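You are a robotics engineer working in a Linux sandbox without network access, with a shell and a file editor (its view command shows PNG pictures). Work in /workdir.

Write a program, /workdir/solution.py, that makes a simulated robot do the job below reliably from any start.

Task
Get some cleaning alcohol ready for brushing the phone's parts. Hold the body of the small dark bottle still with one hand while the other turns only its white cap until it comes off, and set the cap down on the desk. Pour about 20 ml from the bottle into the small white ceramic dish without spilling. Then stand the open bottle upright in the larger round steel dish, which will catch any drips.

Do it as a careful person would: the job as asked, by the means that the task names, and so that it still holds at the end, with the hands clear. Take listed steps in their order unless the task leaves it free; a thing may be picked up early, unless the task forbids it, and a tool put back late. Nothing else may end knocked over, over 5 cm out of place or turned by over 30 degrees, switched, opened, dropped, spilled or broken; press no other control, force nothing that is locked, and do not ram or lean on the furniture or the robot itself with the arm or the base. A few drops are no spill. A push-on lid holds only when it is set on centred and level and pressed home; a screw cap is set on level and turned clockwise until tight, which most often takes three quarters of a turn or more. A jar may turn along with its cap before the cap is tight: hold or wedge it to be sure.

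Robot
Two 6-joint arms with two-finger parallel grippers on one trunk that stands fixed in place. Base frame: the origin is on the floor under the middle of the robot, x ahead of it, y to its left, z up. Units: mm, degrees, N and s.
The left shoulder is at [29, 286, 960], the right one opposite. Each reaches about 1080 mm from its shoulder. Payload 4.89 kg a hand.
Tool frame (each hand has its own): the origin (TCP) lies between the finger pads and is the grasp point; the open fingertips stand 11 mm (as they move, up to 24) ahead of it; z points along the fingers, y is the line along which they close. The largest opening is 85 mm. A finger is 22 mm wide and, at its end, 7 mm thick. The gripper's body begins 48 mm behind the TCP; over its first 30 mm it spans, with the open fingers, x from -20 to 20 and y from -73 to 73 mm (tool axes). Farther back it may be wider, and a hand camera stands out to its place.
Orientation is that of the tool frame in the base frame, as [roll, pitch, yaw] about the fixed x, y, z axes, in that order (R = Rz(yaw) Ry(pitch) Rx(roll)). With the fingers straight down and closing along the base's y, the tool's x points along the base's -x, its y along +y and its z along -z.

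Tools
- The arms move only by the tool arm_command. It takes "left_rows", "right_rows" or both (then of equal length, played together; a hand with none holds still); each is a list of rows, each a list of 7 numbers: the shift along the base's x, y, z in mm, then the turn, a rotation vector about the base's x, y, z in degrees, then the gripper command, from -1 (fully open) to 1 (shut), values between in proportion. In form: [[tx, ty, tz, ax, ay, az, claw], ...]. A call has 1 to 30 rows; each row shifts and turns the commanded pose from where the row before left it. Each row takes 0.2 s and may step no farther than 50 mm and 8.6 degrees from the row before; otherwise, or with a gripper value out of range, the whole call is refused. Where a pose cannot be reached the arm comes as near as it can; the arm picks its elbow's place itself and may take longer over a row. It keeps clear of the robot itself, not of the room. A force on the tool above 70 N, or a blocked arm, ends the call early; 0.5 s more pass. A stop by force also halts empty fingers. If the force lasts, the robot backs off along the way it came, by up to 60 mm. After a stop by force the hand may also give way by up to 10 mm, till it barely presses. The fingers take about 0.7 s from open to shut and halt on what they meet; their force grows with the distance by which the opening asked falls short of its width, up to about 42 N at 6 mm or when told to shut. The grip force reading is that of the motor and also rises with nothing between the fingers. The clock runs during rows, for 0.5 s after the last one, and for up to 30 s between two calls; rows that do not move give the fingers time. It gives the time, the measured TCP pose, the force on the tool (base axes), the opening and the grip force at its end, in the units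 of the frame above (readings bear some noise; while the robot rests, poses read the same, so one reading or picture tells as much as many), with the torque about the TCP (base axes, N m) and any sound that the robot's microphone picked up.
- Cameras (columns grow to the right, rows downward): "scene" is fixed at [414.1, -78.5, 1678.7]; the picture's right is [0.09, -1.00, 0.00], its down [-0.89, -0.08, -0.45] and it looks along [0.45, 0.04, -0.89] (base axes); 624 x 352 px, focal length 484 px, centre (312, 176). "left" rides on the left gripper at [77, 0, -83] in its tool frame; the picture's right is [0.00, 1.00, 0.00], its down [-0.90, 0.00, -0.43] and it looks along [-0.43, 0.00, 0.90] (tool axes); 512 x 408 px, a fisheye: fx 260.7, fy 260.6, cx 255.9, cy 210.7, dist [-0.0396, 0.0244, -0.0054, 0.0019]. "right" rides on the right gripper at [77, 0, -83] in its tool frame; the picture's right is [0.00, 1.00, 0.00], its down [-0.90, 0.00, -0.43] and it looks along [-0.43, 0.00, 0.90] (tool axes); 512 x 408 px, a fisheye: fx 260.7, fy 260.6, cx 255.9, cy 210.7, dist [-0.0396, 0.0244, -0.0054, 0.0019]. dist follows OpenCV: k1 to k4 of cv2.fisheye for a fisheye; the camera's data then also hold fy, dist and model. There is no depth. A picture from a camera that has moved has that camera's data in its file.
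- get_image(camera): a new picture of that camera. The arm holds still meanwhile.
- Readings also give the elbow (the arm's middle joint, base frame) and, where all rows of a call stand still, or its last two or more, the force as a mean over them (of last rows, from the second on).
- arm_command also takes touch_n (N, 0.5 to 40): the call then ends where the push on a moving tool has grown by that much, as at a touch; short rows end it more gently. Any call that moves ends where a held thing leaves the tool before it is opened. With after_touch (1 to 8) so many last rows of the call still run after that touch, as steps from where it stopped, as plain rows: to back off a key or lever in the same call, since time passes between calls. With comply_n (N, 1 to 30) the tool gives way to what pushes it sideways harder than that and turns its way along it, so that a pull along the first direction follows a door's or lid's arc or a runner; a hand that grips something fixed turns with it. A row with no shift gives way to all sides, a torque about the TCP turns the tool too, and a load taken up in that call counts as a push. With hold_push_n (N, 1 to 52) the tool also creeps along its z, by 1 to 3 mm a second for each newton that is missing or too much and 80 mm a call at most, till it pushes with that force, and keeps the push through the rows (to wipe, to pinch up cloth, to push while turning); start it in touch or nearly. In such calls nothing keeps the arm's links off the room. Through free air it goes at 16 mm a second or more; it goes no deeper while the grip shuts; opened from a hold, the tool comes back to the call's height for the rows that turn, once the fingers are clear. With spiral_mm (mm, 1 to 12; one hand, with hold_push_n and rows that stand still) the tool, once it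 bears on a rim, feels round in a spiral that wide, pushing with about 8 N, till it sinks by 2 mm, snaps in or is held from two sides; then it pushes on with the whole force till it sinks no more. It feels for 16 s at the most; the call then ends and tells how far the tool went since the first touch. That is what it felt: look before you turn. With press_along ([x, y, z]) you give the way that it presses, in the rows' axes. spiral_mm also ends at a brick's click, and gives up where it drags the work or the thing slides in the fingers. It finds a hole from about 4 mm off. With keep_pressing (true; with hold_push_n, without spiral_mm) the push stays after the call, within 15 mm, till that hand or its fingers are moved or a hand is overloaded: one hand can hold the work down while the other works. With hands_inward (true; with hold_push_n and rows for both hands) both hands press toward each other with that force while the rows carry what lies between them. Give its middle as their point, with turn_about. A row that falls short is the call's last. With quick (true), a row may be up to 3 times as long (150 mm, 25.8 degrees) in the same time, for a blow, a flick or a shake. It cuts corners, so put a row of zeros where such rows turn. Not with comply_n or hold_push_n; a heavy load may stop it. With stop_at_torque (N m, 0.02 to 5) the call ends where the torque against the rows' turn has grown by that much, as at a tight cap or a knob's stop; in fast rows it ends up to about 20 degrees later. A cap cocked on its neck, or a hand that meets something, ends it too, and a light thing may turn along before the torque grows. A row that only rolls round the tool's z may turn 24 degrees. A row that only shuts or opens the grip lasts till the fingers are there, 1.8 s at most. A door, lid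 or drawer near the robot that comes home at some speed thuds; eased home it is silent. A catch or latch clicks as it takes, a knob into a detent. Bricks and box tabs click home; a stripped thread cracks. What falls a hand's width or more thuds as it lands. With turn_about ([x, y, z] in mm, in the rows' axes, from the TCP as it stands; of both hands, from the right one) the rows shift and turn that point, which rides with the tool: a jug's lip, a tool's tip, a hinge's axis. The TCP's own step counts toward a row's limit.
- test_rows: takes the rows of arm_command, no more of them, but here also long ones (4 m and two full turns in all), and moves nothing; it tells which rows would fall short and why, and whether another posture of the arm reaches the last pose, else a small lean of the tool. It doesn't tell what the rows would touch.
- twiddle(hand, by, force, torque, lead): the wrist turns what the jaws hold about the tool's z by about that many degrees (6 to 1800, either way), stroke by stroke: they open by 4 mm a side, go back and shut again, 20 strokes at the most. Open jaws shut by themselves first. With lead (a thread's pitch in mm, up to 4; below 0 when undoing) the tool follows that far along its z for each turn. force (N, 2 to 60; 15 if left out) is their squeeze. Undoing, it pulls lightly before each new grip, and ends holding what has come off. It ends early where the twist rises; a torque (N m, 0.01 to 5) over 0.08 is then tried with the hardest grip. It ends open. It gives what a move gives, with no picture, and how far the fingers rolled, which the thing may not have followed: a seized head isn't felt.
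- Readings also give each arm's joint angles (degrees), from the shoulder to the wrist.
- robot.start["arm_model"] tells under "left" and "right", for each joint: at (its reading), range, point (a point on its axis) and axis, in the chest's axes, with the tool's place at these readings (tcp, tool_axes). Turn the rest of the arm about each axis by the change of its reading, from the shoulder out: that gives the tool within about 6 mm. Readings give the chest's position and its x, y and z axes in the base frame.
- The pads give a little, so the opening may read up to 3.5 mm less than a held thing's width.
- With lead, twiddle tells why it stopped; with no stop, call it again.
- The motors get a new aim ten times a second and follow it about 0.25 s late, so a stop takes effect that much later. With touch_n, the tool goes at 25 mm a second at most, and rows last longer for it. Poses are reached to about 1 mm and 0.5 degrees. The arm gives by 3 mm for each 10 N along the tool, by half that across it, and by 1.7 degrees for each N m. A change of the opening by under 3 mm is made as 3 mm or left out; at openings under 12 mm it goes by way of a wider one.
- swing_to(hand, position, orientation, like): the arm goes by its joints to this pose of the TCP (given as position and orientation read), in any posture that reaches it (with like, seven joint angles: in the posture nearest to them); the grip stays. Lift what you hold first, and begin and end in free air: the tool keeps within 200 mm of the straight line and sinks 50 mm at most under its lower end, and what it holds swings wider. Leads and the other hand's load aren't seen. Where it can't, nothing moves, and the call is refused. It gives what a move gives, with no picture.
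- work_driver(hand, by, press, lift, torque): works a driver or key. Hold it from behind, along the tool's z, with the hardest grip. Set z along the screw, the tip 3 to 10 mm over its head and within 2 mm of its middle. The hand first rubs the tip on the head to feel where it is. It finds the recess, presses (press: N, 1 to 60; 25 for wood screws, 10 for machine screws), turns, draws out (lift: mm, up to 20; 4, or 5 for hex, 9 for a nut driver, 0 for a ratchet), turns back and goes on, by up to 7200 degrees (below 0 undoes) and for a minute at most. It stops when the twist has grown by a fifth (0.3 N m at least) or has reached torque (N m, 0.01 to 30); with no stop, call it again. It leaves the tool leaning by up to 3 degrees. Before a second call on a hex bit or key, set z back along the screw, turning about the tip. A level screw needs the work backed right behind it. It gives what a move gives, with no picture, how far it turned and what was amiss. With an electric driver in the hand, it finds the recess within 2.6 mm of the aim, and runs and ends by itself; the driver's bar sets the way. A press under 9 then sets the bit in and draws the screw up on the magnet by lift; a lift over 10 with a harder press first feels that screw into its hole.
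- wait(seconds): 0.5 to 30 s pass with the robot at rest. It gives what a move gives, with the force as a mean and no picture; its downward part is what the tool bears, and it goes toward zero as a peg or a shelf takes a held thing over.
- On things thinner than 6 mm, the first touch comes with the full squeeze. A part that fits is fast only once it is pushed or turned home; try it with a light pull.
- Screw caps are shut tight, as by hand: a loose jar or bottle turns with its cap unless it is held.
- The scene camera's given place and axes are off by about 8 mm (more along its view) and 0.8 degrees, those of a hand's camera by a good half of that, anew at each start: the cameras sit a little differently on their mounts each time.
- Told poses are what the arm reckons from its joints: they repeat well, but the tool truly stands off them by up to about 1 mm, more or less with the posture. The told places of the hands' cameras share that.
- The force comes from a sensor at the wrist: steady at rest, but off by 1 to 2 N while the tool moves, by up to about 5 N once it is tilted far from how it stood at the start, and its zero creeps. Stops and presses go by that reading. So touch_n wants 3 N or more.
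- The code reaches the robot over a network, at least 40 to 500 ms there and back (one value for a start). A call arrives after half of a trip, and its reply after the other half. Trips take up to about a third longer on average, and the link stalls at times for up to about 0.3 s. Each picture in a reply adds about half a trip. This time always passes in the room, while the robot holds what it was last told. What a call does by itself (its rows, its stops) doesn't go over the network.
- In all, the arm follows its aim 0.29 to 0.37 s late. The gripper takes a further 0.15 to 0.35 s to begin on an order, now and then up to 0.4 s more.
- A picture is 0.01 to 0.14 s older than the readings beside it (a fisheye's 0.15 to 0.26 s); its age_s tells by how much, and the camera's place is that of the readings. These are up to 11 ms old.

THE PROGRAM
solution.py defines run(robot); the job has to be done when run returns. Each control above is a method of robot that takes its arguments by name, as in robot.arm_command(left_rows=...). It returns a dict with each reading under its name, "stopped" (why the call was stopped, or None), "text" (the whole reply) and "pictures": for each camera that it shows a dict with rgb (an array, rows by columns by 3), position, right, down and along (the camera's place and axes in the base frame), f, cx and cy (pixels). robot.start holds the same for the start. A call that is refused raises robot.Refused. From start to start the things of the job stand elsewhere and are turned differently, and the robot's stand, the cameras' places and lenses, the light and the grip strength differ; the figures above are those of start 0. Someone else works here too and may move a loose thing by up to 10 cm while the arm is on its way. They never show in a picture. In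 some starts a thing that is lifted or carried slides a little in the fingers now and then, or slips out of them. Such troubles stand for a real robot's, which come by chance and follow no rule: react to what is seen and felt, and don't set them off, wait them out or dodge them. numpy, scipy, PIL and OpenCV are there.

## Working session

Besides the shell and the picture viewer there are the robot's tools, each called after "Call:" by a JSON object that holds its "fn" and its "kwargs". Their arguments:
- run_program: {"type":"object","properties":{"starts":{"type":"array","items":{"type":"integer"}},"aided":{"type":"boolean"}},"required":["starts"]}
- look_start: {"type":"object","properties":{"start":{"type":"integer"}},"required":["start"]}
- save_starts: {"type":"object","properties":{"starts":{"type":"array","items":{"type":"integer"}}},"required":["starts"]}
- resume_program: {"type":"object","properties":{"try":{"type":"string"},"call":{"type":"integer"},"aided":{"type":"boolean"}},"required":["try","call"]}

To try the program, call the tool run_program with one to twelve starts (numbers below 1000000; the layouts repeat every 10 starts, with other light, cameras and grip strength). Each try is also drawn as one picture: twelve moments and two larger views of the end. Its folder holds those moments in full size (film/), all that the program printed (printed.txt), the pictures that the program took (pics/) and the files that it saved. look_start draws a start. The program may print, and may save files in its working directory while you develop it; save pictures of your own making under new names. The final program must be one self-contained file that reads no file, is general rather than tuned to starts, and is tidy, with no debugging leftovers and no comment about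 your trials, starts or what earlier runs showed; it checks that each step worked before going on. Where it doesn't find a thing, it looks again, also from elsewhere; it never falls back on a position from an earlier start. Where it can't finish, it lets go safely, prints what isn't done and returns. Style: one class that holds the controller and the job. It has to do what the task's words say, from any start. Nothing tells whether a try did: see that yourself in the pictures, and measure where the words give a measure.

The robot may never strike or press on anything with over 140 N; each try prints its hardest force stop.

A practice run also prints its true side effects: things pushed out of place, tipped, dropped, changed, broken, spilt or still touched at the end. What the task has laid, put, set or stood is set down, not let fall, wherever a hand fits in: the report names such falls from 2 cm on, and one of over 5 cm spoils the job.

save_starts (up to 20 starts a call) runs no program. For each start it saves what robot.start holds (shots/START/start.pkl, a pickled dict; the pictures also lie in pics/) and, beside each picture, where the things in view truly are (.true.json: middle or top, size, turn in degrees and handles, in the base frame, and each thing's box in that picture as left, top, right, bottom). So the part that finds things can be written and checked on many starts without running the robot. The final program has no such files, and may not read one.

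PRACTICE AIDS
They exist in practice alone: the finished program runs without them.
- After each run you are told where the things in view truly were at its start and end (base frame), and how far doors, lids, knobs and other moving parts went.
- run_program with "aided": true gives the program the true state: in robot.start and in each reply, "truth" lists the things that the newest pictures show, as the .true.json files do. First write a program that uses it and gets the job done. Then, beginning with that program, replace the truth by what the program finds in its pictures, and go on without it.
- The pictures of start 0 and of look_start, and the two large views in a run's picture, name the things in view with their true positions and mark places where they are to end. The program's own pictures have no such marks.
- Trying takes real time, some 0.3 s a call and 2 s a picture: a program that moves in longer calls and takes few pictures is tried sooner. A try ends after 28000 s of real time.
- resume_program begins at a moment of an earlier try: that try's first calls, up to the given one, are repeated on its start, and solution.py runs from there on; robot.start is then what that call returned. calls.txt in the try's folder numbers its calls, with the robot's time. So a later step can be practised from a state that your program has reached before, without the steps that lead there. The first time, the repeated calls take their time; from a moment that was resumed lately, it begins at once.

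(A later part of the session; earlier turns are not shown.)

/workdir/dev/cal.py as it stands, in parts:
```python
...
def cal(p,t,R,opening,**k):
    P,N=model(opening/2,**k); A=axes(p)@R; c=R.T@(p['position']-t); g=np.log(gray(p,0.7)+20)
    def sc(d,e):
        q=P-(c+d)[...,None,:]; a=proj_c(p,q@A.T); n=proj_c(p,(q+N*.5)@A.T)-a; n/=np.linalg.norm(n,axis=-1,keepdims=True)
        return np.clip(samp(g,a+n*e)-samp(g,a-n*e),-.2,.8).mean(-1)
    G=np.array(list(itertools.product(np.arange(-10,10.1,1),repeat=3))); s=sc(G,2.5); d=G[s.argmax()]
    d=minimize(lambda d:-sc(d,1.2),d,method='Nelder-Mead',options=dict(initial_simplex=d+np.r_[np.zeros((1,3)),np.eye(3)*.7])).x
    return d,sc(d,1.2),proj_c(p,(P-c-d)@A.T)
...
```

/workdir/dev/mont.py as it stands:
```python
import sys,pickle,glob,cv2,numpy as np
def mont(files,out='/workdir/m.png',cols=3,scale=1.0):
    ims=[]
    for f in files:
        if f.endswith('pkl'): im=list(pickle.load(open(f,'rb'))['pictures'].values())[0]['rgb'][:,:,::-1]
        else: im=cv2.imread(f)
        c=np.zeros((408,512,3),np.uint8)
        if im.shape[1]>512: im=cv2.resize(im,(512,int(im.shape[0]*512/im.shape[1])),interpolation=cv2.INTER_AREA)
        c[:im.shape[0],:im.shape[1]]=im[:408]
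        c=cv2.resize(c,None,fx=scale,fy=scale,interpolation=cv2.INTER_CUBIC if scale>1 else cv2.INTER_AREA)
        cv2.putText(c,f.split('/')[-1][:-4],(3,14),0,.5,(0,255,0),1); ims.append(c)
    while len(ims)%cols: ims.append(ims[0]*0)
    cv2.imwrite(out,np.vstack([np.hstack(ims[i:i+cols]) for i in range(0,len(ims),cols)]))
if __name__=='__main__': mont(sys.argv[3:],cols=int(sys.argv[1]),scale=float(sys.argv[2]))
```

Call:
{"fn": "run_program", "kwargs": {"starts": [20,21,22,23,24,25,26,27,28,29], "aided": true}}

```text
start 20: the program ran to its end; ended at 38 s after 25 calls; force stops 0; side effects: alcohol bottle is still touched; picture: runs/006_start20/film.png
truly, at the start (base frame, mm): alcohol bottle middle [841.0, -53.0, 806.0], turned 113.0 degrees; small wash dish middle [782.0, -264.0, 765.0], turned -15.0 degrees; steel parts dish middle [825.0, 181.0, 771.0], turned 18.0 degrees; bottle cap middle [841.0, -53.0, 857.0], turned 113.0 degrees
truly, at the end (base frame, mm): alcohol bottle middle [841.0, -54.0, 818.0], turned 113.0 degrees; small wash dish middle [782.0, -264.0, 765.0], turned -15.0 degrees; steel parts dish middle [825.0, 181.0, 771.0], turned 18.0 degrees; bottle cap middle [840.0, -55.0, 869.0], turned 113.0 degrees; opened phone middle [962.0, -107.0, 753.0], turned -82.0 degrees; black board cover middle [954.0, 130.0, 752.0], turned 159.0 degrees; white back cover middle [1068.0, -4.0, 754.0], turned 136.0 degrees; precision screwdriver middle [1044.0, -193.0, 757.0], turned -144.0 degrees; speaker module middle [971.0, 165.0, 757.0], turned 26.0 degrees; blue double brush middle [988.0, -253.0, 759.0], turned -63.0 degrees; metal spudger middle [981.0, -280.0, 754.0], turned -158.0 degrees; screwdriver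 swivel middle [1100.0, -152.0, 758.0], turned to 0.0 degrees (shut 0.0, open 360.0); old phone battery middle [970.0, 200.0, 753.0], turned -16.0 degrees; curved tweezers leg middle [980.0, -329.0, 756.0], turned to -0.0 degrees (shut 0.0, open 6.0); curved tweezers middle [971.0, -330.0, 758.0], turned 138.0 degrees; blue wiping cloth middle [1176.0, -66.0, 770.0], its own corners [[1153.0, 0.0, 751.0], [1116.0, -97.0, 751.0], [1205.0, -133.0, 782.0], [1239.0, -37.0, 782.0]], 94% lying open
truly, parts that move: curved tweezers leg turns from 0 (shut) to 6 (open) degrees: -0 at the start, -0 to -0 on the way, -0 at the end; screwdriver swivel turns from 0 (shut) to 360 (open) degrees: 0 at the start, 0 to 0 on the way, 0 at the end; long volume key slides from 0 (shut) to 1 (open) mm: -0 at the start, -0 to -0 on the way, -0 at the end; phone power key slides from 0 (shut) to 1 (open) mm: -0 at the start, -0 to -0 on the way, -0 at the end
moved [0. 0. 0.]
grip t 19.1 right [840.5, -52.7, 810.4] [179.3, -79.8, 17.6] F [1.9, -0.8, -2.3] T [0.14, -0.36, 0.17] o 34.0 38.1 q [16.0, 53.2, 0.0, 78.9, 31.8, -89.1, -0.3] None
c t 22.9 right [831.5, 7.1, 822.3] [179.1, -79.6, 17.9] F [2.5, -0.9, -3.2] T [0.16, -0.41, 0.2] o 34.0 37.3 q [21.4, 54.6, 0.0, 73.5, 27.7, -94.4, 0.6] None
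{'name': 'alcohol bottle', 'centre': [832.0, 7.0, 819.0], 'size': [35.0, 35.0, 113.0], 'yaw': 113.0, 'tilt': 0, 'foot_top_z': [762.0, 875.0]}
c t 29.1 right [831.7, 7.3, 822.6] [178.7, -80.3, 18.1] F [2.8, -0.8, -2.8] T [0.13, -0.36, 0.21] o 34.0 38.1 q [21.5, 54.7, 0.0, 73.8, 28.7, -94.6, 0.6] None
{'name': 'alcohol bottle', 'centre': [832.0, 7.0, 818.0], 'size': [35.0, 35.0, 113.0], 'yaw': 113.0, 'tilt': 0, 'foot_top_z': [762.0, 875.0]}
c t 35.0 right [831.2, 6.7, 822.1] [179.1, -79.8, 17.7] F [2.9, -0.9, -2.9] T [0.15, -0.35, 0.22] o 34.0 37.6 q [21.5, 54.6, 0.0, 73.7, 28.1, -94.6, 0.7] None
{'name': 'alcohol bottle', 'centre': [832.0, 6.0, 818.0], 'size': [35.0, 35.0, 113.0], 'yaw': 113.0, 'tilt': 0, 'foot_top_z': [761.0, 874.0]}

start 21: the program ran to its end; ended at 30 s after 25 calls; force stops 0; side effects: alcohol bottle is still touched; picture: runs/006_start21/film.png
truly, at the start (base frame, mm): alcohol bottle middle [860.0, -130.0, 806.0], turned 110.0 degrees; small wash dish middle [839.0, -331.0, 765.0], turned -82.0 degrees; steel parts dish middle [879.0, 324.0, 771.0], turned -174.0 degrees; bottle cap middle [860.0, -130.0, 857.0], turned 110.0 degrees
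truly, at the end (base frame, mm): alcohol bottle middle [859.0, -131.0, 818.0], turned 110.0 degrees; small wash dish middle [839.0, -331.0, 765.0], turned -82.0 degrees; steel parts dish middle [879.0, 324.0, 771.0], turned -174.0 degrees; bottle cap middle [859.0, -131.0, 869.0], turned 110.0 degrees; long volume key middle [969.0, -15.0, 754.0], slid to -0.0 (shut 0.0, open 1.0); opened phone middle [1012.0, -57.0, 753.0], turned -82.0 degrees; metal spudger middle [1031.0, -230.0, 754.0], turned -158.0 degrees; blue double brush middle [1038.0, -203.0, 759.0], turned -63.0 degrees; curved tweezers leg middle [1030.0, -280.0, 756.0], turned to -0.0 degrees (shut 0.0, open 6.0); curved tweezers middle [1021.0, -280.0, 758.0], turned 138.0 degrees; precision screwdriver middle [1094.0, -143.0, 757.0], turned -144.0 degrees; white back cover middle [1118.0, 46.0, 754.0], turned 136.0 degrees; flat wooden brush middle [1161.0, -217.0, 754.0], turned -7.0 degrees; big yellow screwdriver middle [1220.0, -197.0, 758.0], turned -6.0 degrees; black board cover middle [1004.0, 180.0, 752.0], turned 159.0 degrees; straight tweezers leg middle [1193.0, -242.0, 756.0], turned to -0.0 degrees (shut 0.0, open 8.0)
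truly, parts that move: curved tweezers leg turns from 0 (shut) to 6 (open) degrees: -0 at the start, -0 to -0 on the way, -0 at the end; charger switch slides from 0 (shut) to 14 (open) mm: 0 at the start, 0 to 0 on the way, 0 at the end; straight tweezers leg turns from 0 (shut) to 8 (open) degrees: -0 at the start, -0 to -0 on the way, -0 at the end; long volume key slides from 0 (shut) to 1 (open) mm: -0 at the start, -0 to -0 on the way, -0 at the end; screwdriver swivel turns from 0 (shut) to 360 (open) degrees: 0 at the start, 0 to 0 on the way, 0 at the end
moved [0. 0. 0.]
grip t 16.0 right [860.4, -129.9, 810.4] [179.3, -79.7, 12.0] F [-3.0, -1.0, -1.9] T [0.15, -0.35, 0.05] o 33.9 31.9 q [10.7, 52.1, 0.0, 81.3, 33.1, -89.5, -0.2] None
c t 18.8 right [851.1, -69.5, 821.3] [179.8, -80.2, 11.4] F [-2.6, -1.5, -2.4] T [0.16, -0.37, 0.12] o 33.9 31.5 q [16.4, 53.0, 0.0, 77.5, 30.7, -95.1, 0.9] None
{'name': 'alcohol bottle', 'centre': [851.0, -69.0, 818.0], 'size': [35.0, 35.0, 113.0], 'yaw': 110.0, 'tilt': 0, 'foot_top_z': [761.0, 874.0]}
c t 23.7 right [850.2, -69.8, 822.3] [180.0, -80.2, 11.3] F [-2.3, -1.7, -2.4] T [0.17, -0.35, 0.16] o 33.9 32.1 q [16.4, 52.8, 0.0, 77.8, 30.8, -95.0, 0.9] None
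{'name': 'alcohol bottle', 'centre': [850.0, -70.0, 818.0], 'size': [35.0, 35.0, 113.0], 'yaw': 110.0, 'tilt': 0, 'foot_top_z': [761.0, 875.0]}
c t 28.5 right [850.5, -69.5, 821.8] [179.4, -79.7, 11.9] F [-2.6, -1.3, -2.5] T [0.16, -0.36, 0.08] o 33.9 31.2 q [16.4, 52.9, 0.0, 77.4, 29.9, -95.0, 0.8] None
{'name': 'alcohol bottle', 'centre': [850.0, -70.0, 818.0], 'size': [35.0, 35.0, 113.0], 'yaw': 110.0, 'tilt': 0, 'foot_top_z': [761.0, 874.0]}

start 22: the program ran to its end; ended at 30 s after 25 calls; force stops 0; side effects: alcohol bottle is still touched; picture: runs/006_start22/film.png
truly, at the start (base frame, mm): alcohol bottle middle [762.0, -42.0, 806.0], turned -130.0 degrees; small wash dish middle [826.0, -213.0, 765.0], turned 60.0 degrees; steel parts dish middle [819.0, 242.0, 771.0], turned -75.0 degrees; bottle cap middle [762.0, -42.0, 857.0], turned -130.0 degrees
truly, at the end (base frame, mm): alcohol bottle middle [762.0, -42.0, 819.0], turned -131.0 degrees; small wash dish middle [826.0, -213.0, 765.0], turned 60.0 degrees; steel parts dish middle [819.0, 242.0, 771.0], turned -75.0 degrees; bottle cap middle [762.0, -42.0, 870.0], turned -131.0 degrees; opened phone middle [962.0, -107.0, 753.0], turned -82.0 degrees; black board cover middle [954.0, 130.0, 752.0], turned 159.0 degrees; speaker module middle [971.0, 165.0, 757.0], turned 26.0 degrees; white back cover middle [1068.0, -4.0, 754.0], turned 136.0 degrees; old phone battery middle [970.0, 200.0, 753.0], turned -16.0 degrees; blue double brush middle [988.0, -253.0, 759.0], turned -63.0 degrees; metal spudger middle [981.0, -280.0, 754.0], turned -158.0 degrees; precision screwdriver middle [1044.0, -193.0, 757.0], turned -144.0 degrees; screwdriver swivel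 middle [1100.0, -152.0, 758.0], turned to 0.0 degrees (shut 0.0, open 360.0); curved tweezers leg middle [980.0, -329.0, 756.0], turned to -0.0 degrees (shut 0.0, open 6.0); curved tweezers middle [971.0, -330.0, 758.0], turned 138.0 degrees; blue wiping cloth middle [1176.0, -66.0, 770.0], its own corners [[1153.0, 0.0, 751.0], [1116.0, -97.0, 751.0], [1205.0, -133.0, 782.0], [1239.0, -37.0, 782.0]], 94% lying open
truly, parts that move: curved tweezers leg turns from 0 (shut) to 6 (open) degrees: -0 at the start, -0 to -0 on the way, -0 at the end; screwdriver swivel turns from 0 (shut) to 360 (open) degrees: 0 at the start, 0 to 0 on the way, 0 at the end
moved [0. 0. 0.]
grip t 15.4 right [761.8, -42.0, 810.0] [-179.8, -80.0, 19.2] F [-2.8, 3.3, -2.2] T [0.04, -0.32, -0.34] o 34.4 32.0 q [18.3, 47.0, 0.0, 92.8, 39.7, -88.9, -0.2] None
c t 18.4 right [752.1, 17.4, 821.3] [-179.9, -80.0, 19.3] F [-2.1, 2.6, -2.7] T [0.05, -0.31, -0.21] o 34.4 31.9 q [24.3, 48.3, 0.0, 87.4, 35.7, -94.9, 0.9] None
{'name': 'alcohol bottle', 'centre': [752.0, 17.0, 818.0], 'size': [35.0, 35.0, 113.0], 'yaw': -130.0, 'tilt': 0, 'foot_top_z': [761.0, 874.0]}
c t 23.2 right [752.3, 17.3, 822.2] [178.4, -79.7, 20.4] F [-2.0, 3.0, -2.7] T [0.06, -0.31, -0.27] o 34.4 31.9 q [24.5, 48.3, 0.0, 87.1, 35.0, -95.6, 0.7] None
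{'name': 'alcohol bottle', 'centre': [753.0, 17.0, 819.0], 'size': [35.0, 35.0, 113.0], 'yaw': -131.0, 'tilt': 0, 'foot_top_z': [762.0, 875.0]}
c t 27.9 right [751.9, 17.8, 821.3] [-179.9, -80.1, 18.8] F [-2.0, 3.1, -2.3] T [0.05, -0.25, -0.27] o 34.4 32.0 q [24.6, 48.4, 0.0, 87.3, 35.7, -95.7, 1.0] None
{'name': 'alcohol bottle', 'centre': [752.0, 18.0, 818.0], 'size': [35.0, 35.0, 113.0], 'yaw': -131.0, 'tilt': 0, 'foot_top_z': [761.0, 874.0]}

start 23: the program ran to its end; ended at 40 s after 25 calls; force stops 0; side effects: alcohol bottle is still touched; picture: runs/006_start23/film.png
truly, at the start (base frame, mm): alcohol bottle middle [841.0, -153.0, 806.0], turned -39.0 degrees; small wash dish middle [858.0, -343.0, 765.0], turned 96.0 degrees; steel parts dish middle [871.0, 64.0, 771.0], turned 112.0 degrees; bottle cap middle [841.0, -153.0, 857.0], turned -39.0 degrees
truly, at the end (base frame, mm): alcohol bottle middle [840.0, -153.0, 807.0], turned -34.0 degrees; small wash dish middle [858.0, -343.0, 765.0], turned 96.0 degrees; steel parts dish middle [871.0, 64.0, 771.0], turned 112.0 degrees; bottle cap middle [839.0, -153.0, 858.0], turned -34.0 degrees; opened phone middle [1012.0, -157.0, 753.0], turned -82.0 degrees; metal spudger middle [1031.0, -330.0, 754.0], turned -158.0 degrees; blue double brush middle [1038.0, -302.0, 759.0], turned -63.0 degrees; precision screwdriver middle [1094.0, -243.0, 757.0], turned -144.0 degrees; black board cover middle [1004.0, 81.0, 752.0], turned 159.0 degrees; curved tweezers leg middle [1031.0, -379.0, 756.0], turned to -0.0 degrees (shut 0.0, open 6.0); white back cover middle [1118.0, -54.0, 754.0], turned 136.0 degrees; curved tweezers middle [1022.0, -380.0, 758.0], turned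 138.0 degrees; screwdriver swivel middle [1150.0, -202.0, 758.0], turned to 0.0 degrees (shut 0.0, open 360.0); speaker module middle [1021.0, 116.0, 757.0], turned 26.0 degrees; old phone battery middle [1020.0, 150.0, 753.0], turned -16.0 degrees; flat wooden brush middle [1162.0, -316.0, 754.0], turned -7.0 degrees
truly, parts that move: curved tweezers leg turns from 0 (shut) to 6 (open) degrees: -0 at the start, -0 to -0 on the way, -0 at the end; screwdriver swivel turns from 0 (shut) to 360 (open) degrees: 0 at the start, 0 to 0 on the way, 0 at the end; long volume key slides from 0 (shut) to 1 (open) mm: -0 at the start, -0 to -0 on the way, -0 at the end
moved [0. 0. 0.]
grip t 20.3 right [841.0, -152.8, 809.8] [179.9, -80.0, 10.1] F [1.5, 0.1, -1.1] T [-0.02, -0.16, 0.04] o 33.6 34.8 q [9.4, 49.6, 0.0, 87.0, 36.7, -89.4, -0.1] None
c t 24.4 right [831.4, -93.0, 822.6] [179.9, -80.0, 10.1] F [2.2, -0.8, -1.8] T [0.01, -0.2, 0.19] o 33.2 34.0 q [15.3, 50.1, 0.0, 83.4, 33.5, -95.3, 0.9] None
{'name': 'alcohol bottle', 'centre': [831.0, -93.0, 808.0], 'size': [35.0, 35.0, 113.0], 'yaw': -34.0, 'tilt': 1, 'foot_top_z': [751.0, 865.0]}
c t 30.6 right [831.5, -93.2, 821.7] [179.9, -80.0, 10.1] F [2.2, -0.8, -1.1] T [-0.01, -0.08, 0.18] o 33.2 33.8 q [15.3, 50.2, 0.0, 83.4, 33.5, -95.2, 0.9] None
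{'name': 'alcohol bottle', 'centre': [831.0, -93.0, 807.0], 'size': [35.0, 35.0, 113.0], 'yaw': -34.0, 'tilt': 1, 'foot_top_z': [750.0, 864.0]}
c t 36.8 right [831.9, -93.1, 822.4] [179.9, -80.0, 10.1] F [1.9, -0.6, -2.4] T [0.0, -0.27, 0.15] o 33.2 34.1 q [15.3, 50.1, 0.0, 83.4, 33.5, -95.2, 0.9] None
{'name': 'alcohol bottle', 'centre': [831.0, -93.0, 808.0], 'size': [35.0, 35.0, 113.0], 'yaw': -34.0, 'tilt': 1, 'foot_top_z': [751.0, 865.0]}

start 24: the program ran to its end; ended at 31 s after 25 calls; force stops 0; side effects: alcohol bottle is still touched; picture: runs/006_start24/film.png
truly, at the start (base frame, mm): alcohol bottle middle [818.0, -46.0, 806.0], turned -2.0 degrees; small wash dish middle [837.0, -354.0, 765.0], turned 84.0 degrees; steel parts dish middle [810.0, 191.0, 771.0], turned -72.0 degrees; new phone battery middle [850.0, -600.0, 753.0], turned -78.0 degrees; charger switch middle [975.0, -449.0, 770.0], slid to 0.0 (shut 0.0, open 14.0); curved tweezers middle [971.0, -280.0, 758.0], turned 138.0 degrees; bottle cap middle [818.0, -46.0, 857.0], turned -2.0 degrees; curved tweezers leg middle [980.0, -279.0, 756.0], turned to -0.0 degrees (shut 0.0, open 6.0); battery charger middle [1014.0, -484.0, 758.0], turned -90.0 degrees; metal spudger middle [981.0, -230.0, 754.0], turned -158.0 degrees; blue double brush middle [988.0, -203.0, 759.0], turned -63.0 degrees
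truly, at the end (base frame, mm): alcohol bottle middle [818.0, -46.0, 819.0], turned -1.0 degrees; small wash dish middle [837.0, -354.0, 765.0], turned 84.0 degrees; steel parts dish middle [810.0, 191.0, 771.0], turned -72.0 degrees; bottle cap middle [818.0, -45.0, 870.0], turned -1.0 degrees; opened phone middle [962.0, -57.0, 753.0], turned -82.0 degrees; blue double brush middle [988.0, -203.0, 759.0], turned -63.0 degrees; metal spudger middle [981.0, -230.0, 754.0], turned -158.0 degrees; precision screwdriver middle [1044.0, -143.0, 757.0], turned -144.0 degrees; black board cover middle [954.0, 180.0, 752.0], turned 159.0 degrees; white back cover middle [1068.0, 46.0, 754.0], turned 136.0 degrees; curved tweezers leg middle [980.0, -279.0, 756.0], turned to -0.0 degrees (shut 0.0, open 6.0); curved tweezers middle [971.0, -280.0, 758.0], turned 138.0 degrees; screwdriver swivel middle [1100.0, -102.0, 758.0], turned to 0.0 degrees (shut 0.0, open 360.0); speaker module middle [971.0, 215.0, 757.0], turned 26.0 degrees; old phone battery middle [970.0, 250.0, 753.0], turned -16.0 degrees; flat wooden brush middle [1111.0, -216.0, 754.0], turned -7.0 degrees
truly, parts that move: charger switch slides from 0 (shut) to 14 (open) mm: 0 at the start, 0 to 0 on the way, 0 at the end; curved tweezers leg turns from 0 (shut) to 6 (open) degrees: -0 at the start, -0 to -0 on the way, -0 at the end; screwdriver swivel turns from 0 (shut) to 360 (open) degrees: 0 at the start, 0 to 0 on the way, 0 at the end; long volume key slides from 0 (shut) to 1 (open) mm: -0 at the start, -0 to -0 on the way, -0 at the end
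moved [0. 0. 0.]
grip t 16.1 right [818.1, -46.5, 810.0] [-178.7, -79.7, 16.5] F [-3.1, -0.6, -3.4] T [0.17, -0.5, -0.07] o 34.0 43.3 q [16.8, 51.5, 0.0, 82.7, 34.0, -89.0, 0.1] None
c t 19.3 right [807.6, 13.3, 822.2] [-178.5, -80.2, 15.9] F [-3.1, -1.8, -3.2] T [0.19, -0.41, 0.11] o 34.0 43.1 q [22.6, 52.8, 0.0, 77.8, 30.7, -95.2, 1.1] None
{'name': 'alcohol bottle', 'centre': [807.0, 14.0, 819.0], 'size': [35.0, 35.0, 113.0], 'yaw': -2.0, 'tilt': 0, 'foot_top_z': [762.0, 875.0]}
c t 24.2 right [807.8, 14.7, 821.5] [178.9, -79.7, 19.0] F [-3.4, -0.9, -2.5] T [0.15, -0.32, -0.01] o 34.0 43.9 q [22.6, 52.9, 0.0, 77.3, 29.9, -94.7, 0.6] None
{'name': 'alcohol bottle', 'centre': [808.0, 15.0, 818.0], 'size': [35.0, 35.0, 113.0], 'yaw': -2.0, 'tilt': 0, 'foot_top_z': [762.0, 875.0]}
c t 29.2 right [808.0, 14.4, 821.2] [-178.5, -80.1, 16.4] F [-2.9, -1.6, -2.7] T [0.17, -0.34, 0.09] o 33.6 43.3 q [22.5, 52.9, 0.0, 77.6, 30.6, -94.6, 1.1] None
{'name': 'alcohol bottle', 'centre': [808.0, 15.0, 818.0], 'size': [35.0, 35.0, 113.0], 'yaw': -2.0, 'tilt': 0, 'foot_top_z': [761.0, 875.0]}

start 25: the program ran to its end; ended at 33 s after 25 calls; force stops 0; side effects: alcohol bottle is still touched; picture: runs/006_start25/film.png
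truly, at the start (base frame, mm): alcohol bottle middle [820.0, 22.0, 806.0], turned -78.0 degrees; small wash dish middle [751.0, -277.0, 765.0], turned 71.0 degrees; steel parts dish middle [776.0, 228.0, 771.0], turned 84.0 degrees; bottle cap middle [820.0, 22.0, 857.0], turned -78.0 degrees; opened phone middle [912.0, -157.0, 753.0], turned -82.0 degrees
truly, at the end (base frame, mm): alcohol bottle middle [820.0, 22.0, 819.0], turned -78.0 degrees; small wash dish middle [751.0, -277.0, 765.0], turned 71.0 degrees; steel parts dish middle [776.0, 228.0, 771.0], turned 84.0 degrees; bottle cap middle [820.0, 22.0, 870.0], turned -78.0 degrees; black board cover middle [904.0, 80.0, 752.0], turned 159.0 degrees; speaker module middle [921.0, 116.0, 757.0], turned 26.0 degrees; long volume key middle [869.0, -115.0, 754.0], slid to -0.0 (shut 0.0, open 1.0); phone power key middle [871.0, -130.0, 754.0], slid to -0.0 (shut 0.0, open 1.0); old phone battery middle [920.0, 150.0, 753.0], turned -16.0 degrees; opened phone middle [912.0, -157.0, 753.0], turned -82.0 degrees; white back cover middle [1018.0, -54.0, 754.0], turned 136.0 degrees; precision screwdriver middle [994.0, -243.0, 757.0], turned -144.0 degrees; screwdriver swivel middle [1050.0, -202.0, 758.0], turned to 0.0 degrees (shut 0.0, open 360.0); blue wiping cloth middle [1126.0, -116.0, 770.0], its own corners [[1103.0, -50.0, 751.0], [1066.0, -147.0, 751.0], [1155.0, -183.0, 782.0], [1189.0, -87.0, 782.0]], 94% lying open; blue double brush middle [938.0, -303.0, 759.0], turned -63.0 degrees; metal spudger middle [931.0, -330.0, 754.0], turned -158.0 degrees
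truly, parts that move: curved tweezers leg turns from 0 (shut) to 6 (open) degrees: -0 at the start, -0 to -0 on the way, -0 at the end; screwdriver swivel turns from 0 (shut) to 360 (open) degrees: 0 at the start, 0 to 0 on the way, 0 at the end; long volume key slides from 0 (shut) to 1 (open) mm: -0 at the start, -0 to -0 on the way, -0 at the end; phone power key slides from 0 (shut) to 1 (open) mm: -0 at the start, -0 to -0 on the way, -0 at the end
moved [0. 0. 0.]
grip t 17.4 right [820.0, 22.0, 809.9] [179.7, -80.0, 22.3] F [-3.2, -5.0, -1.0] T [0.29, -0.1, 0.48] o 34.1 31.7 q [21.3, 55.0, 0.0, 75.2, 30.2, -89.4, -0.2] None
c t 20.7 right [810.1, 82.3, 822.8] [179.8, -79.9, 21.7] F [-2.4, -4.2, -1.2] T [0.28, -0.06, 0.43] o 34.1 31.5 q [26.6, 57.1, 0.0, 68.4, 25.4, -95.1, 0.9] None
{'name': 'alcohol bottle', 'centre': [811.0, 82.0, 819.0], 'size': [35.0, 35.0, 113.0], 'yaw': -79.0, 'tilt': 0, 'foot_top_z': [763.0, 876.0]}
c t 25.9 right [810.4, 82.4, 822.2] [179.9, -79.9, 21.6] F [-3.1, -4.5, -1.3] T [0.28, -0.08, 0.43] o 34.1 31.5 q [26.6, 57.1, 0.0, 68.3, 25.3, -95.0, 0.9] None
{'name': 'alcohol bottle', 'centre': [811.0, 82.0, 819.0], 'size': [35.0, 35.0, 113.0], 'yaw': -79.0, 'tilt': 0, 'foot_top_z': [762.0, 875.0]}
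c t 31.1 right [809.9, 82.4, 822.3] [179.9, -79.9, 22.0] F [-2.7, -4.5, -1.2] T [0.27, -0.06, 0.45] o 34.1 31.6 q [26.5, 57.0, 0.0, 68.6, 25.5, -94.5, 0.8] None
{'name': 'alcohol bottle', 'centre': [810.0, 82.0, 819.0], 'size': [35.0, 35.0, 113.0], 'yaw': -78.0, 'tilt': 0, 'foot_top_z': [762.0, 875.0]}

start 26: the program ran to its end; ended at 39 s after 25 calls; force stops 0; side effects: alcohol bottle is still touched; picture: runs/006_start26/film.png
truly, at the start (base frame, mm): alcohol bottle middle [826.0, -62.0, 806.0], turned -102.0 degrees; small wash dish middle [796.0, -291.0, 765.0], turned -112.0 degrees; steel parts dish middle [774.0, 224.0, 771.0], turned 7.0 degrees; bottle cap middle [826.0, -62.0, 857.0], turned -102.0 degrees
truly, at the end (base frame, mm): alcohol bottle middle [825.0, -63.0, 818.0], turned -97.0 degrees; small wash dish middle [796.0, -291.0, 765.0], turned -112.0 degrees; steel parts dish middle [774.0, 224.0, 771.0], turned 7.0 degrees; bottle cap middle [825.0, -63.0, 869.0], turned -97.0 degrees; opened phone middle [912.0, -107.0, 753.0], turned -82.0 degrees; white back cover middle [1018.0, -4.0, 754.0], turned 136.0 degrees; black board cover middle [904.0, 130.0, 752.0], turned 159.0 degrees; precision screwdriver middle [994.0, -193.0, 757.0], turned -144.0 degrees; blue double brush middle [938.0, -253.0, 759.0], turned -63.0 degrees; screwdriver swivel middle [1050.0, -152.0, 758.0], turned to 0.0 degrees (shut 0.0, open 360.0); metal spudger middle [931.0, -280.0, 754.0], turned -158.0 degrees; speaker module middle [921.0, 166.0, 757.0], turned 26.0 degrees; old phone battery middle [920.0, 200.0, 753.0], turned -16.0 degrees; curved tweezers leg middle [930.0, -329.0, 756.0], turned to -0.0 degrees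 (shut 0.0, open 6.0); curved tweezers middle [921.0, -330.0, 758.0], turned 138.0 degrees; blue wiping cloth middle [1126.0, -66.0, 770.0], its own corners [[1103.0, 0.0, 751.0], [1066.0, -97.0, 751.0], [1155.0, -133.0, 782.0], [1189.0, -37.0, 782.0]], 94% lying open
truly, parts that move: curved tweezers leg turns from 0 (shut) to 6 (open) degrees: -0 at the start, -0 to -0 on the way, -0 at the end; charger switch slides from 0 (shut) to 14 (open) mm: 0 at the start, 0 to 0 on the way, 0 at the end; screwdriver swivel turns from 0 (shut) to 360 (open) degrees: 0 at the start, 0 to 0 on the way, 0 at the end; long volume key slides from 0 (shut) to 1 (open) mm: -0 at the start, -0 to -0 on the way, -0 at the end
moved [0. 0. 0.]
grip t 20.2 right [826.0, -62.6, 809.8] [179.0, -80.4, 17.7] F [-0.7, -1.1, 0.7] T [0.02, 0.1, 0.06] o 34.4 38.6 q [15.6, 51.6, 0.0, 83.0, 34.9, -88.8, -0.4] None
c t 24.3 right [815.8, -2.1, 821.5] [179.6, -79.9, 16.7] F [-0.6, 0.0, 0.3] T [-0.02, 0.11, -0.08] o 34.4 39.1 q [21.5, 52.8, 0.0, 77.7, 30.3, -95.1, 0.8] None
{'name': 'alcohol bottle', 'centre': [816.0, -2.0, 819.0], 'size': [35.0, 35.0, 113.0], 'yaw': -102.0, 'tilt': 0, 'foot_top_z': [762.0, 875.0]}
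c t 30.5 right [816.3, -2.2, 821.9] [179.6, -79.9, 17.1] F [0.1, -0.8, 0.6] T [-0.01, 0.17, 0.05] o 34.4 39.3 q [21.3, 52.7, 0.0, 77.7, 30.3, -94.5, 0.7] None
{'name': 'alcohol bottle', 'centre': [816.0, -2.0, 819.0], 'size': [35.0, 35.0, 113.0], 'yaw': -102.0, 'tilt': 0, 'foot_top_z': [762.0, 875.0]}
c t 36.4 right [816.0, -1.4, 821.8] [179.0, -80.4, 17.7] F [0.3, -0.5, 0.6] T [-0.01, 0.17, 0.02] o 34.0 39.3 q [21.4, 52.8, 0.0, 78.0, 31.1, -94.6, 0.6] None
{'name': 'alcohol bottle', 'centre': [815.0, -2.0, 818.0], 'size': [35.0, 35.0, 113.0], 'yaw': -96.0, 'tilt': 0, 'foot_top_z': [762.0, 875.0]}

start 27: the program ran to its end; ended at 15 s after 10 calls; force stops 0; side effects: none; picture: runs/006_start27/film.png
truly, at the start (base frame, mm): alcohol bottle middle [902.0, 218.0, 806.0], turned 113.0 degrees; small wash dish middle [882.0, -239.0, 765.0], turned 100.0 degrees; steel parts dish middle [866.0, 340.0, 771.0], turned 82.0 degrees
truly, at the end (base frame, mm): alcohol bottle middle [902.0, 218.0, 806.0], turned 113.0 degrees; small wash dish middle [882.0, -239.0, 765.0], turned 100.0 degrees; steel parts dish middle [866.0, 340.0, 771.0], turned 82.0 degrees; bottle cap middle [902.0, 218.0, 857.0], turned 113.0 degrees; black board cover middle [1004.0, 180.0, 752.0], turned 159.0 degrees; speaker module middle [1021.0, 215.0, 757.0], turned 26.0 degrees; old phone battery middle [1020.0, 250.0, 753.0], turned -16.0 degrees; white back cover middle [1118.0, 46.0, 754.0], turned 136.0 degrees; opened phone middle [1012.0, -57.0, 753.0], turned -82.0 degrees; black desk bin middle [1183.0, 452.0, 810.0], turned -90.0 degrees; blue wiping cloth middle [1226.0, -16.0, 770.0], its own corners [[1203.0, 50.0, 751.0], [1166.0, -47.0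, 751.0], [1255.0, -83.0, 782.0], [1289.0, 13.0, 782.0]], 94% lying open; precision screwdriver middle [1094.0, -143.0, 757.0], turned -144.0 degrees

start 28: the program ran to its end; ended at 32 s after 25 calls; force stops 0; side effects: alcohol bottle is still touched; picture: runs/006_start28/film.png
truly, at the start (base frame, mm): alcohol bottle middle [770.0, 90.0, 806.0], turned -60.0 degrees; small wash dish middle [817.0, -170.0, 765.0], turned -164.0 degrees; steel parts dish middle [825.0, 283.0, 771.0], turned -104.0 degrees; bottle cap middle [770.0, 90.0, 857.0], turned -60.0 degrees
truly, at the end (base frame, mm): alcohol bottle middle [769.0, 91.0, 819.0], turned -60.0 degrees; small wash dish middle [817.0, -170.0, 765.0], turned -164.0 degrees; steel parts dish middle [825.0, 283.0, 771.0], turned -104.0 degrees; bottle cap middle [770.0, 91.0, 870.0], turned -60.0 degrees; long volume key middle [919.0, -15.0, 754.0], slid to -0.0 (shut 0.0, open 1.0); black board cover middle [954.0, 180.0, 752.0], turned 159.0 degrees; speaker module middle [971.0, 215.0, 757.0], turned 26.0 degrees; opened phone middle [962.0, -57.0, 753.0], turned -82.0 degrees; old phone battery middle [970.0, 250.0, 753.0], turned -16.0 degrees; white back cover middle [1068.0, 46.0, 754.0], turned 136.0 degrees; precision screwdriver middle [1044.0, -143.0, 757.0], turned -144.0 degrees; blue double brush middle [988.0, -203.0, 759.0], turned -63.0 degrees; screwdriver swivel middle [1100.0, -102.0, 758.0], turned to 0.0 degrees (shut 0.0, open 360.0); metal spudger middle [981.0, -230.0, 754.0], turned -158.0 degrees; blue wiping cloth middle [1176.0, -16.0, 770.0], its own corners [[1153.0, 50.0, 751.0], [1116.0, -47.0, 751.0], [1205.0, -83.0, 782.0], [1239.0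, 13.0, 782.0]], 94% lying open; curved tweezers leg middle [980.0, -279.0, 756.0], turned to -0.0 degrees (shut 0.0, open 6.0)
truly, parts that move: curved tweezers leg turns from 0 (shut) to 6 (open) degrees: -0 at the start, -0 to -0 on the way, -0 at the end; screwdriver swivel turns from 0 (shut) to 360 (open) degrees: 0 at the start, 0 to 0 on the way, 0 at the end; long volume key slides from 0 (shut) to 1 (open) mm: -0 at the start, -0 to -0 on the way, -0 at the end; phone power key slides from 0 (shut) to 1 (open) mm: -0 at the start, -0 to -0 on the way, -0 at the end
moved [0. 0. 0.]
grip t 15.8 right [770.2, 90.0, 809.9] [179.9, -80.4, 27.6] F [-1.0, 0.6, -2.8] T [0.15, -0.41, -0.16] o 34.3 38.5 q [26.6, 54.5, 0.0, 76.5, 31.4, -89.1, -0.2] None
c t 19.0 right [759.4, 150.3, 822.0] [-179.4, -79.9, 26.9] F [-0.9, 0.6, -3.1] T [0.14, -0.36, -0.14] o 34.3 37.9 q [31.8, 57.0, 0.0, 68.7, 25.6, -94.2, 0.9] None
{'name': 'alcohol bottle', 'centre': [759.0, 151.0, 818.0], 'size': [35.0, 35.0, 113.0], 'yaw': -60.0, 'tilt': 1, 'foot_top_z': [762.0, 875.0]}
c t 24.2 right [759.5, 149.5, 822.6] [-179.4, -79.9, 27.0] F [-0.3, 0.1, -3.1] T [0.17, -0.37, -0.04] o 34.3 37.8 q [31.7, 56.9, 0.0, 68.8, 25.6, -94.1, 0.8] None
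{'name': 'alcohol bottle', 'centre': [759.0, 151.0, 819.0], 'size': [35.0, 35.0, 113.0], 'yaw': -60.0, 'tilt': 0, 'foot_top_z': [763.0, 876.0]}
c t 29.5 right [760.4, 149.9, 821.9] [179.9, -80.4, 27.2] F [-0.8, 0.5, -3.6] T [0.19, -0.43, -0.11] o 34.3 38.2 q [31.9, 57.1, 0.0, 68.8, 26.2, -94.7, 0.8] None
{'name': 'alcohol bottle', 'centre': [759.0, 151.0, 819.0], 'size': [35.0, 35.0, 113.0], 'yaw': -60.0, 'tilt': 0, 'foot_top_z': [762.0, 875.0]}

start 29: the program ran to its end; ended at 33 s after 25 calls; force stops 0; side effects: alcohol bottle is still touched; picture: runs/006_start29/film.png
truly, at the start (base frame, mm): alcohol bottle middle [843.0, 27.0, 806.0], turned -67.0 degrees; small wash dish middle [778.0, -215.0, 765.0], turned -108.0 degrees; steel parts dish middle [817.0, 234.0, 771.0], turned -93.0 degrees; bottle cap middle [843.0, 27.0, 857.0], turned -67.0 degrees
truly, at the end (base frame, mm): alcohol bottle middle [844.0, 27.0, 817.0], turned -67.0 degrees; small wash dish middle [778.0, -215.0, 765.0], turned -108.0 degrees; steel parts dish middle [817.0, 234.0, 771.0], turned -93.0 degrees; bottle cap middle [844.0, 27.0, 868.0], turned -67.0 degrees; black board cover middle [954.0, 80.0, 752.0], turned 159.0 degrees; speaker module middle [971.0, 115.0, 757.0], turned 26.0 degrees; long volume key middle [919.0, -115.0, 754.0], slid to -0.0 (shut 0.0, open 1.0); phone power key middle [921.0, -130.0, 754.0], slid to -0.0 (shut 0.0, open 1.0); old phone battery middle [970.0, 150.0, 753.0], turned -16.0 degrees; opened phone middle [962.0, -157.0, 753.0], turned -82.0 degrees; white back cover middle [1068.0, -54.0, 754.0], turned 136.0 degrees; precision screwdriver middle [1044.0, -243.0, 757.0], turned -144.0 degrees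; screwdriver swivel middle [1100.0, -202.0, 758.0], turned to 0.0 degrees (shut 0.0, open 360.0); blue wiping cloth middle [1176.0, -116.0, 770.0], its own corners [[1153.0, -50.0, 751.0], [1116.0, -147.0, 751.0], [1205.0, -183.0, 782.0], [1239.0, -87.0, 782.0]], 94% lying open; blue double brush middle [988.0, -303.0, 759.0], turned -63.0 degrees; metal spudger middle [981.0, -330.0, 754.0], turned -158.0 degrees
truly, parts that move: curved tweezers leg turns from 0 (shut) to 6 (open) degrees: -0 at the start, -0 to -0 on the way, -0 at the end; screwdriver swivel turns from 0 (shut) to 360 (open) degrees: 0 at the start, 0 to 0 on the way, 0 at the end; long volume key slides from 0 (shut) to 1 (open) mm: -0 at the start, -0 to -0 on the way, -0 at the end; phone power key slides from 0 (shut) to 1 (open) mm: -0 at the start, -0 to -0 on the way, -0 at the end
moved [0. 0. 0.]
grip t 16.9 right [842.7, 27.1, 811.1] [-179.2, -80.0, 21.0] F [1.2, -1.6, 0.8] T [0.05, 0.07, 0.2] o 34.4 37.5 q [21.0, 57.4, 0.0, 69.9, 27.3, -89.2, 0.0] None
c t 20.1 right [833.6, 86.5, 822.5] [-179.1, -80.0, 20.5] F [1.8, -1.6, -0.1] T [0.07, 0.05, 0.24] o 34.4 38.0 q [26.1, 59.8, 0.0, 62.8, 22.6, -94.7, 1.0] None
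{'name': 'alcohol bottle', 'centre': [834.0, 87.0, 818.0], 'size': [35.0, 35.0, 113.0], 'yaw': -68.0, 'tilt': 0, 'foot_top_z': [761.0, 875.0]}
c t 25.4 right [833.2, 87.6, 821.6] [178.2, -80.1, 23.6] F [1.9, -2.1, 0.0] T [0.08, 0.06, 0.33] o 34.4 37.6 q [26.1, 59.8, 0.0, 63.0, 22.9, -94.2, 0.4] None
{'name': 'alcohol bottle', 'centre': [833.0, 88.0, 817.0], 'size': [35.0, 35.0, 113.0], 'yaw': -67.0, 'tilt': 1, 'foot_top_z': [761.0, 874.0]}
c t 30.7 right [832.4, 86.9, 822.5] [178.2, -80.1, 23.0] F [1.9, -1.8, 0.0] T [0.07, 0.08, 0.26] o 34.4 38.4 q [26.2, 59.7, 0.0, 63.1, 22.8, -94.9, 0.5] None
{'name': 'alcohol bottle', 'centre': [833.0, 87.0, 818.0], 'size': [35.0, 35.0, 113.0], 'yaw': -68.0, 'tilt': 1, 'foot_top_z': [761.0, 875.0]}
```

```bash
cd /workdir/runs
python3 /workdir/dev/mont.py 4 0.9 006_start2{1,3,6,7}/p0[1-4]*
```

```text
(no output)
```

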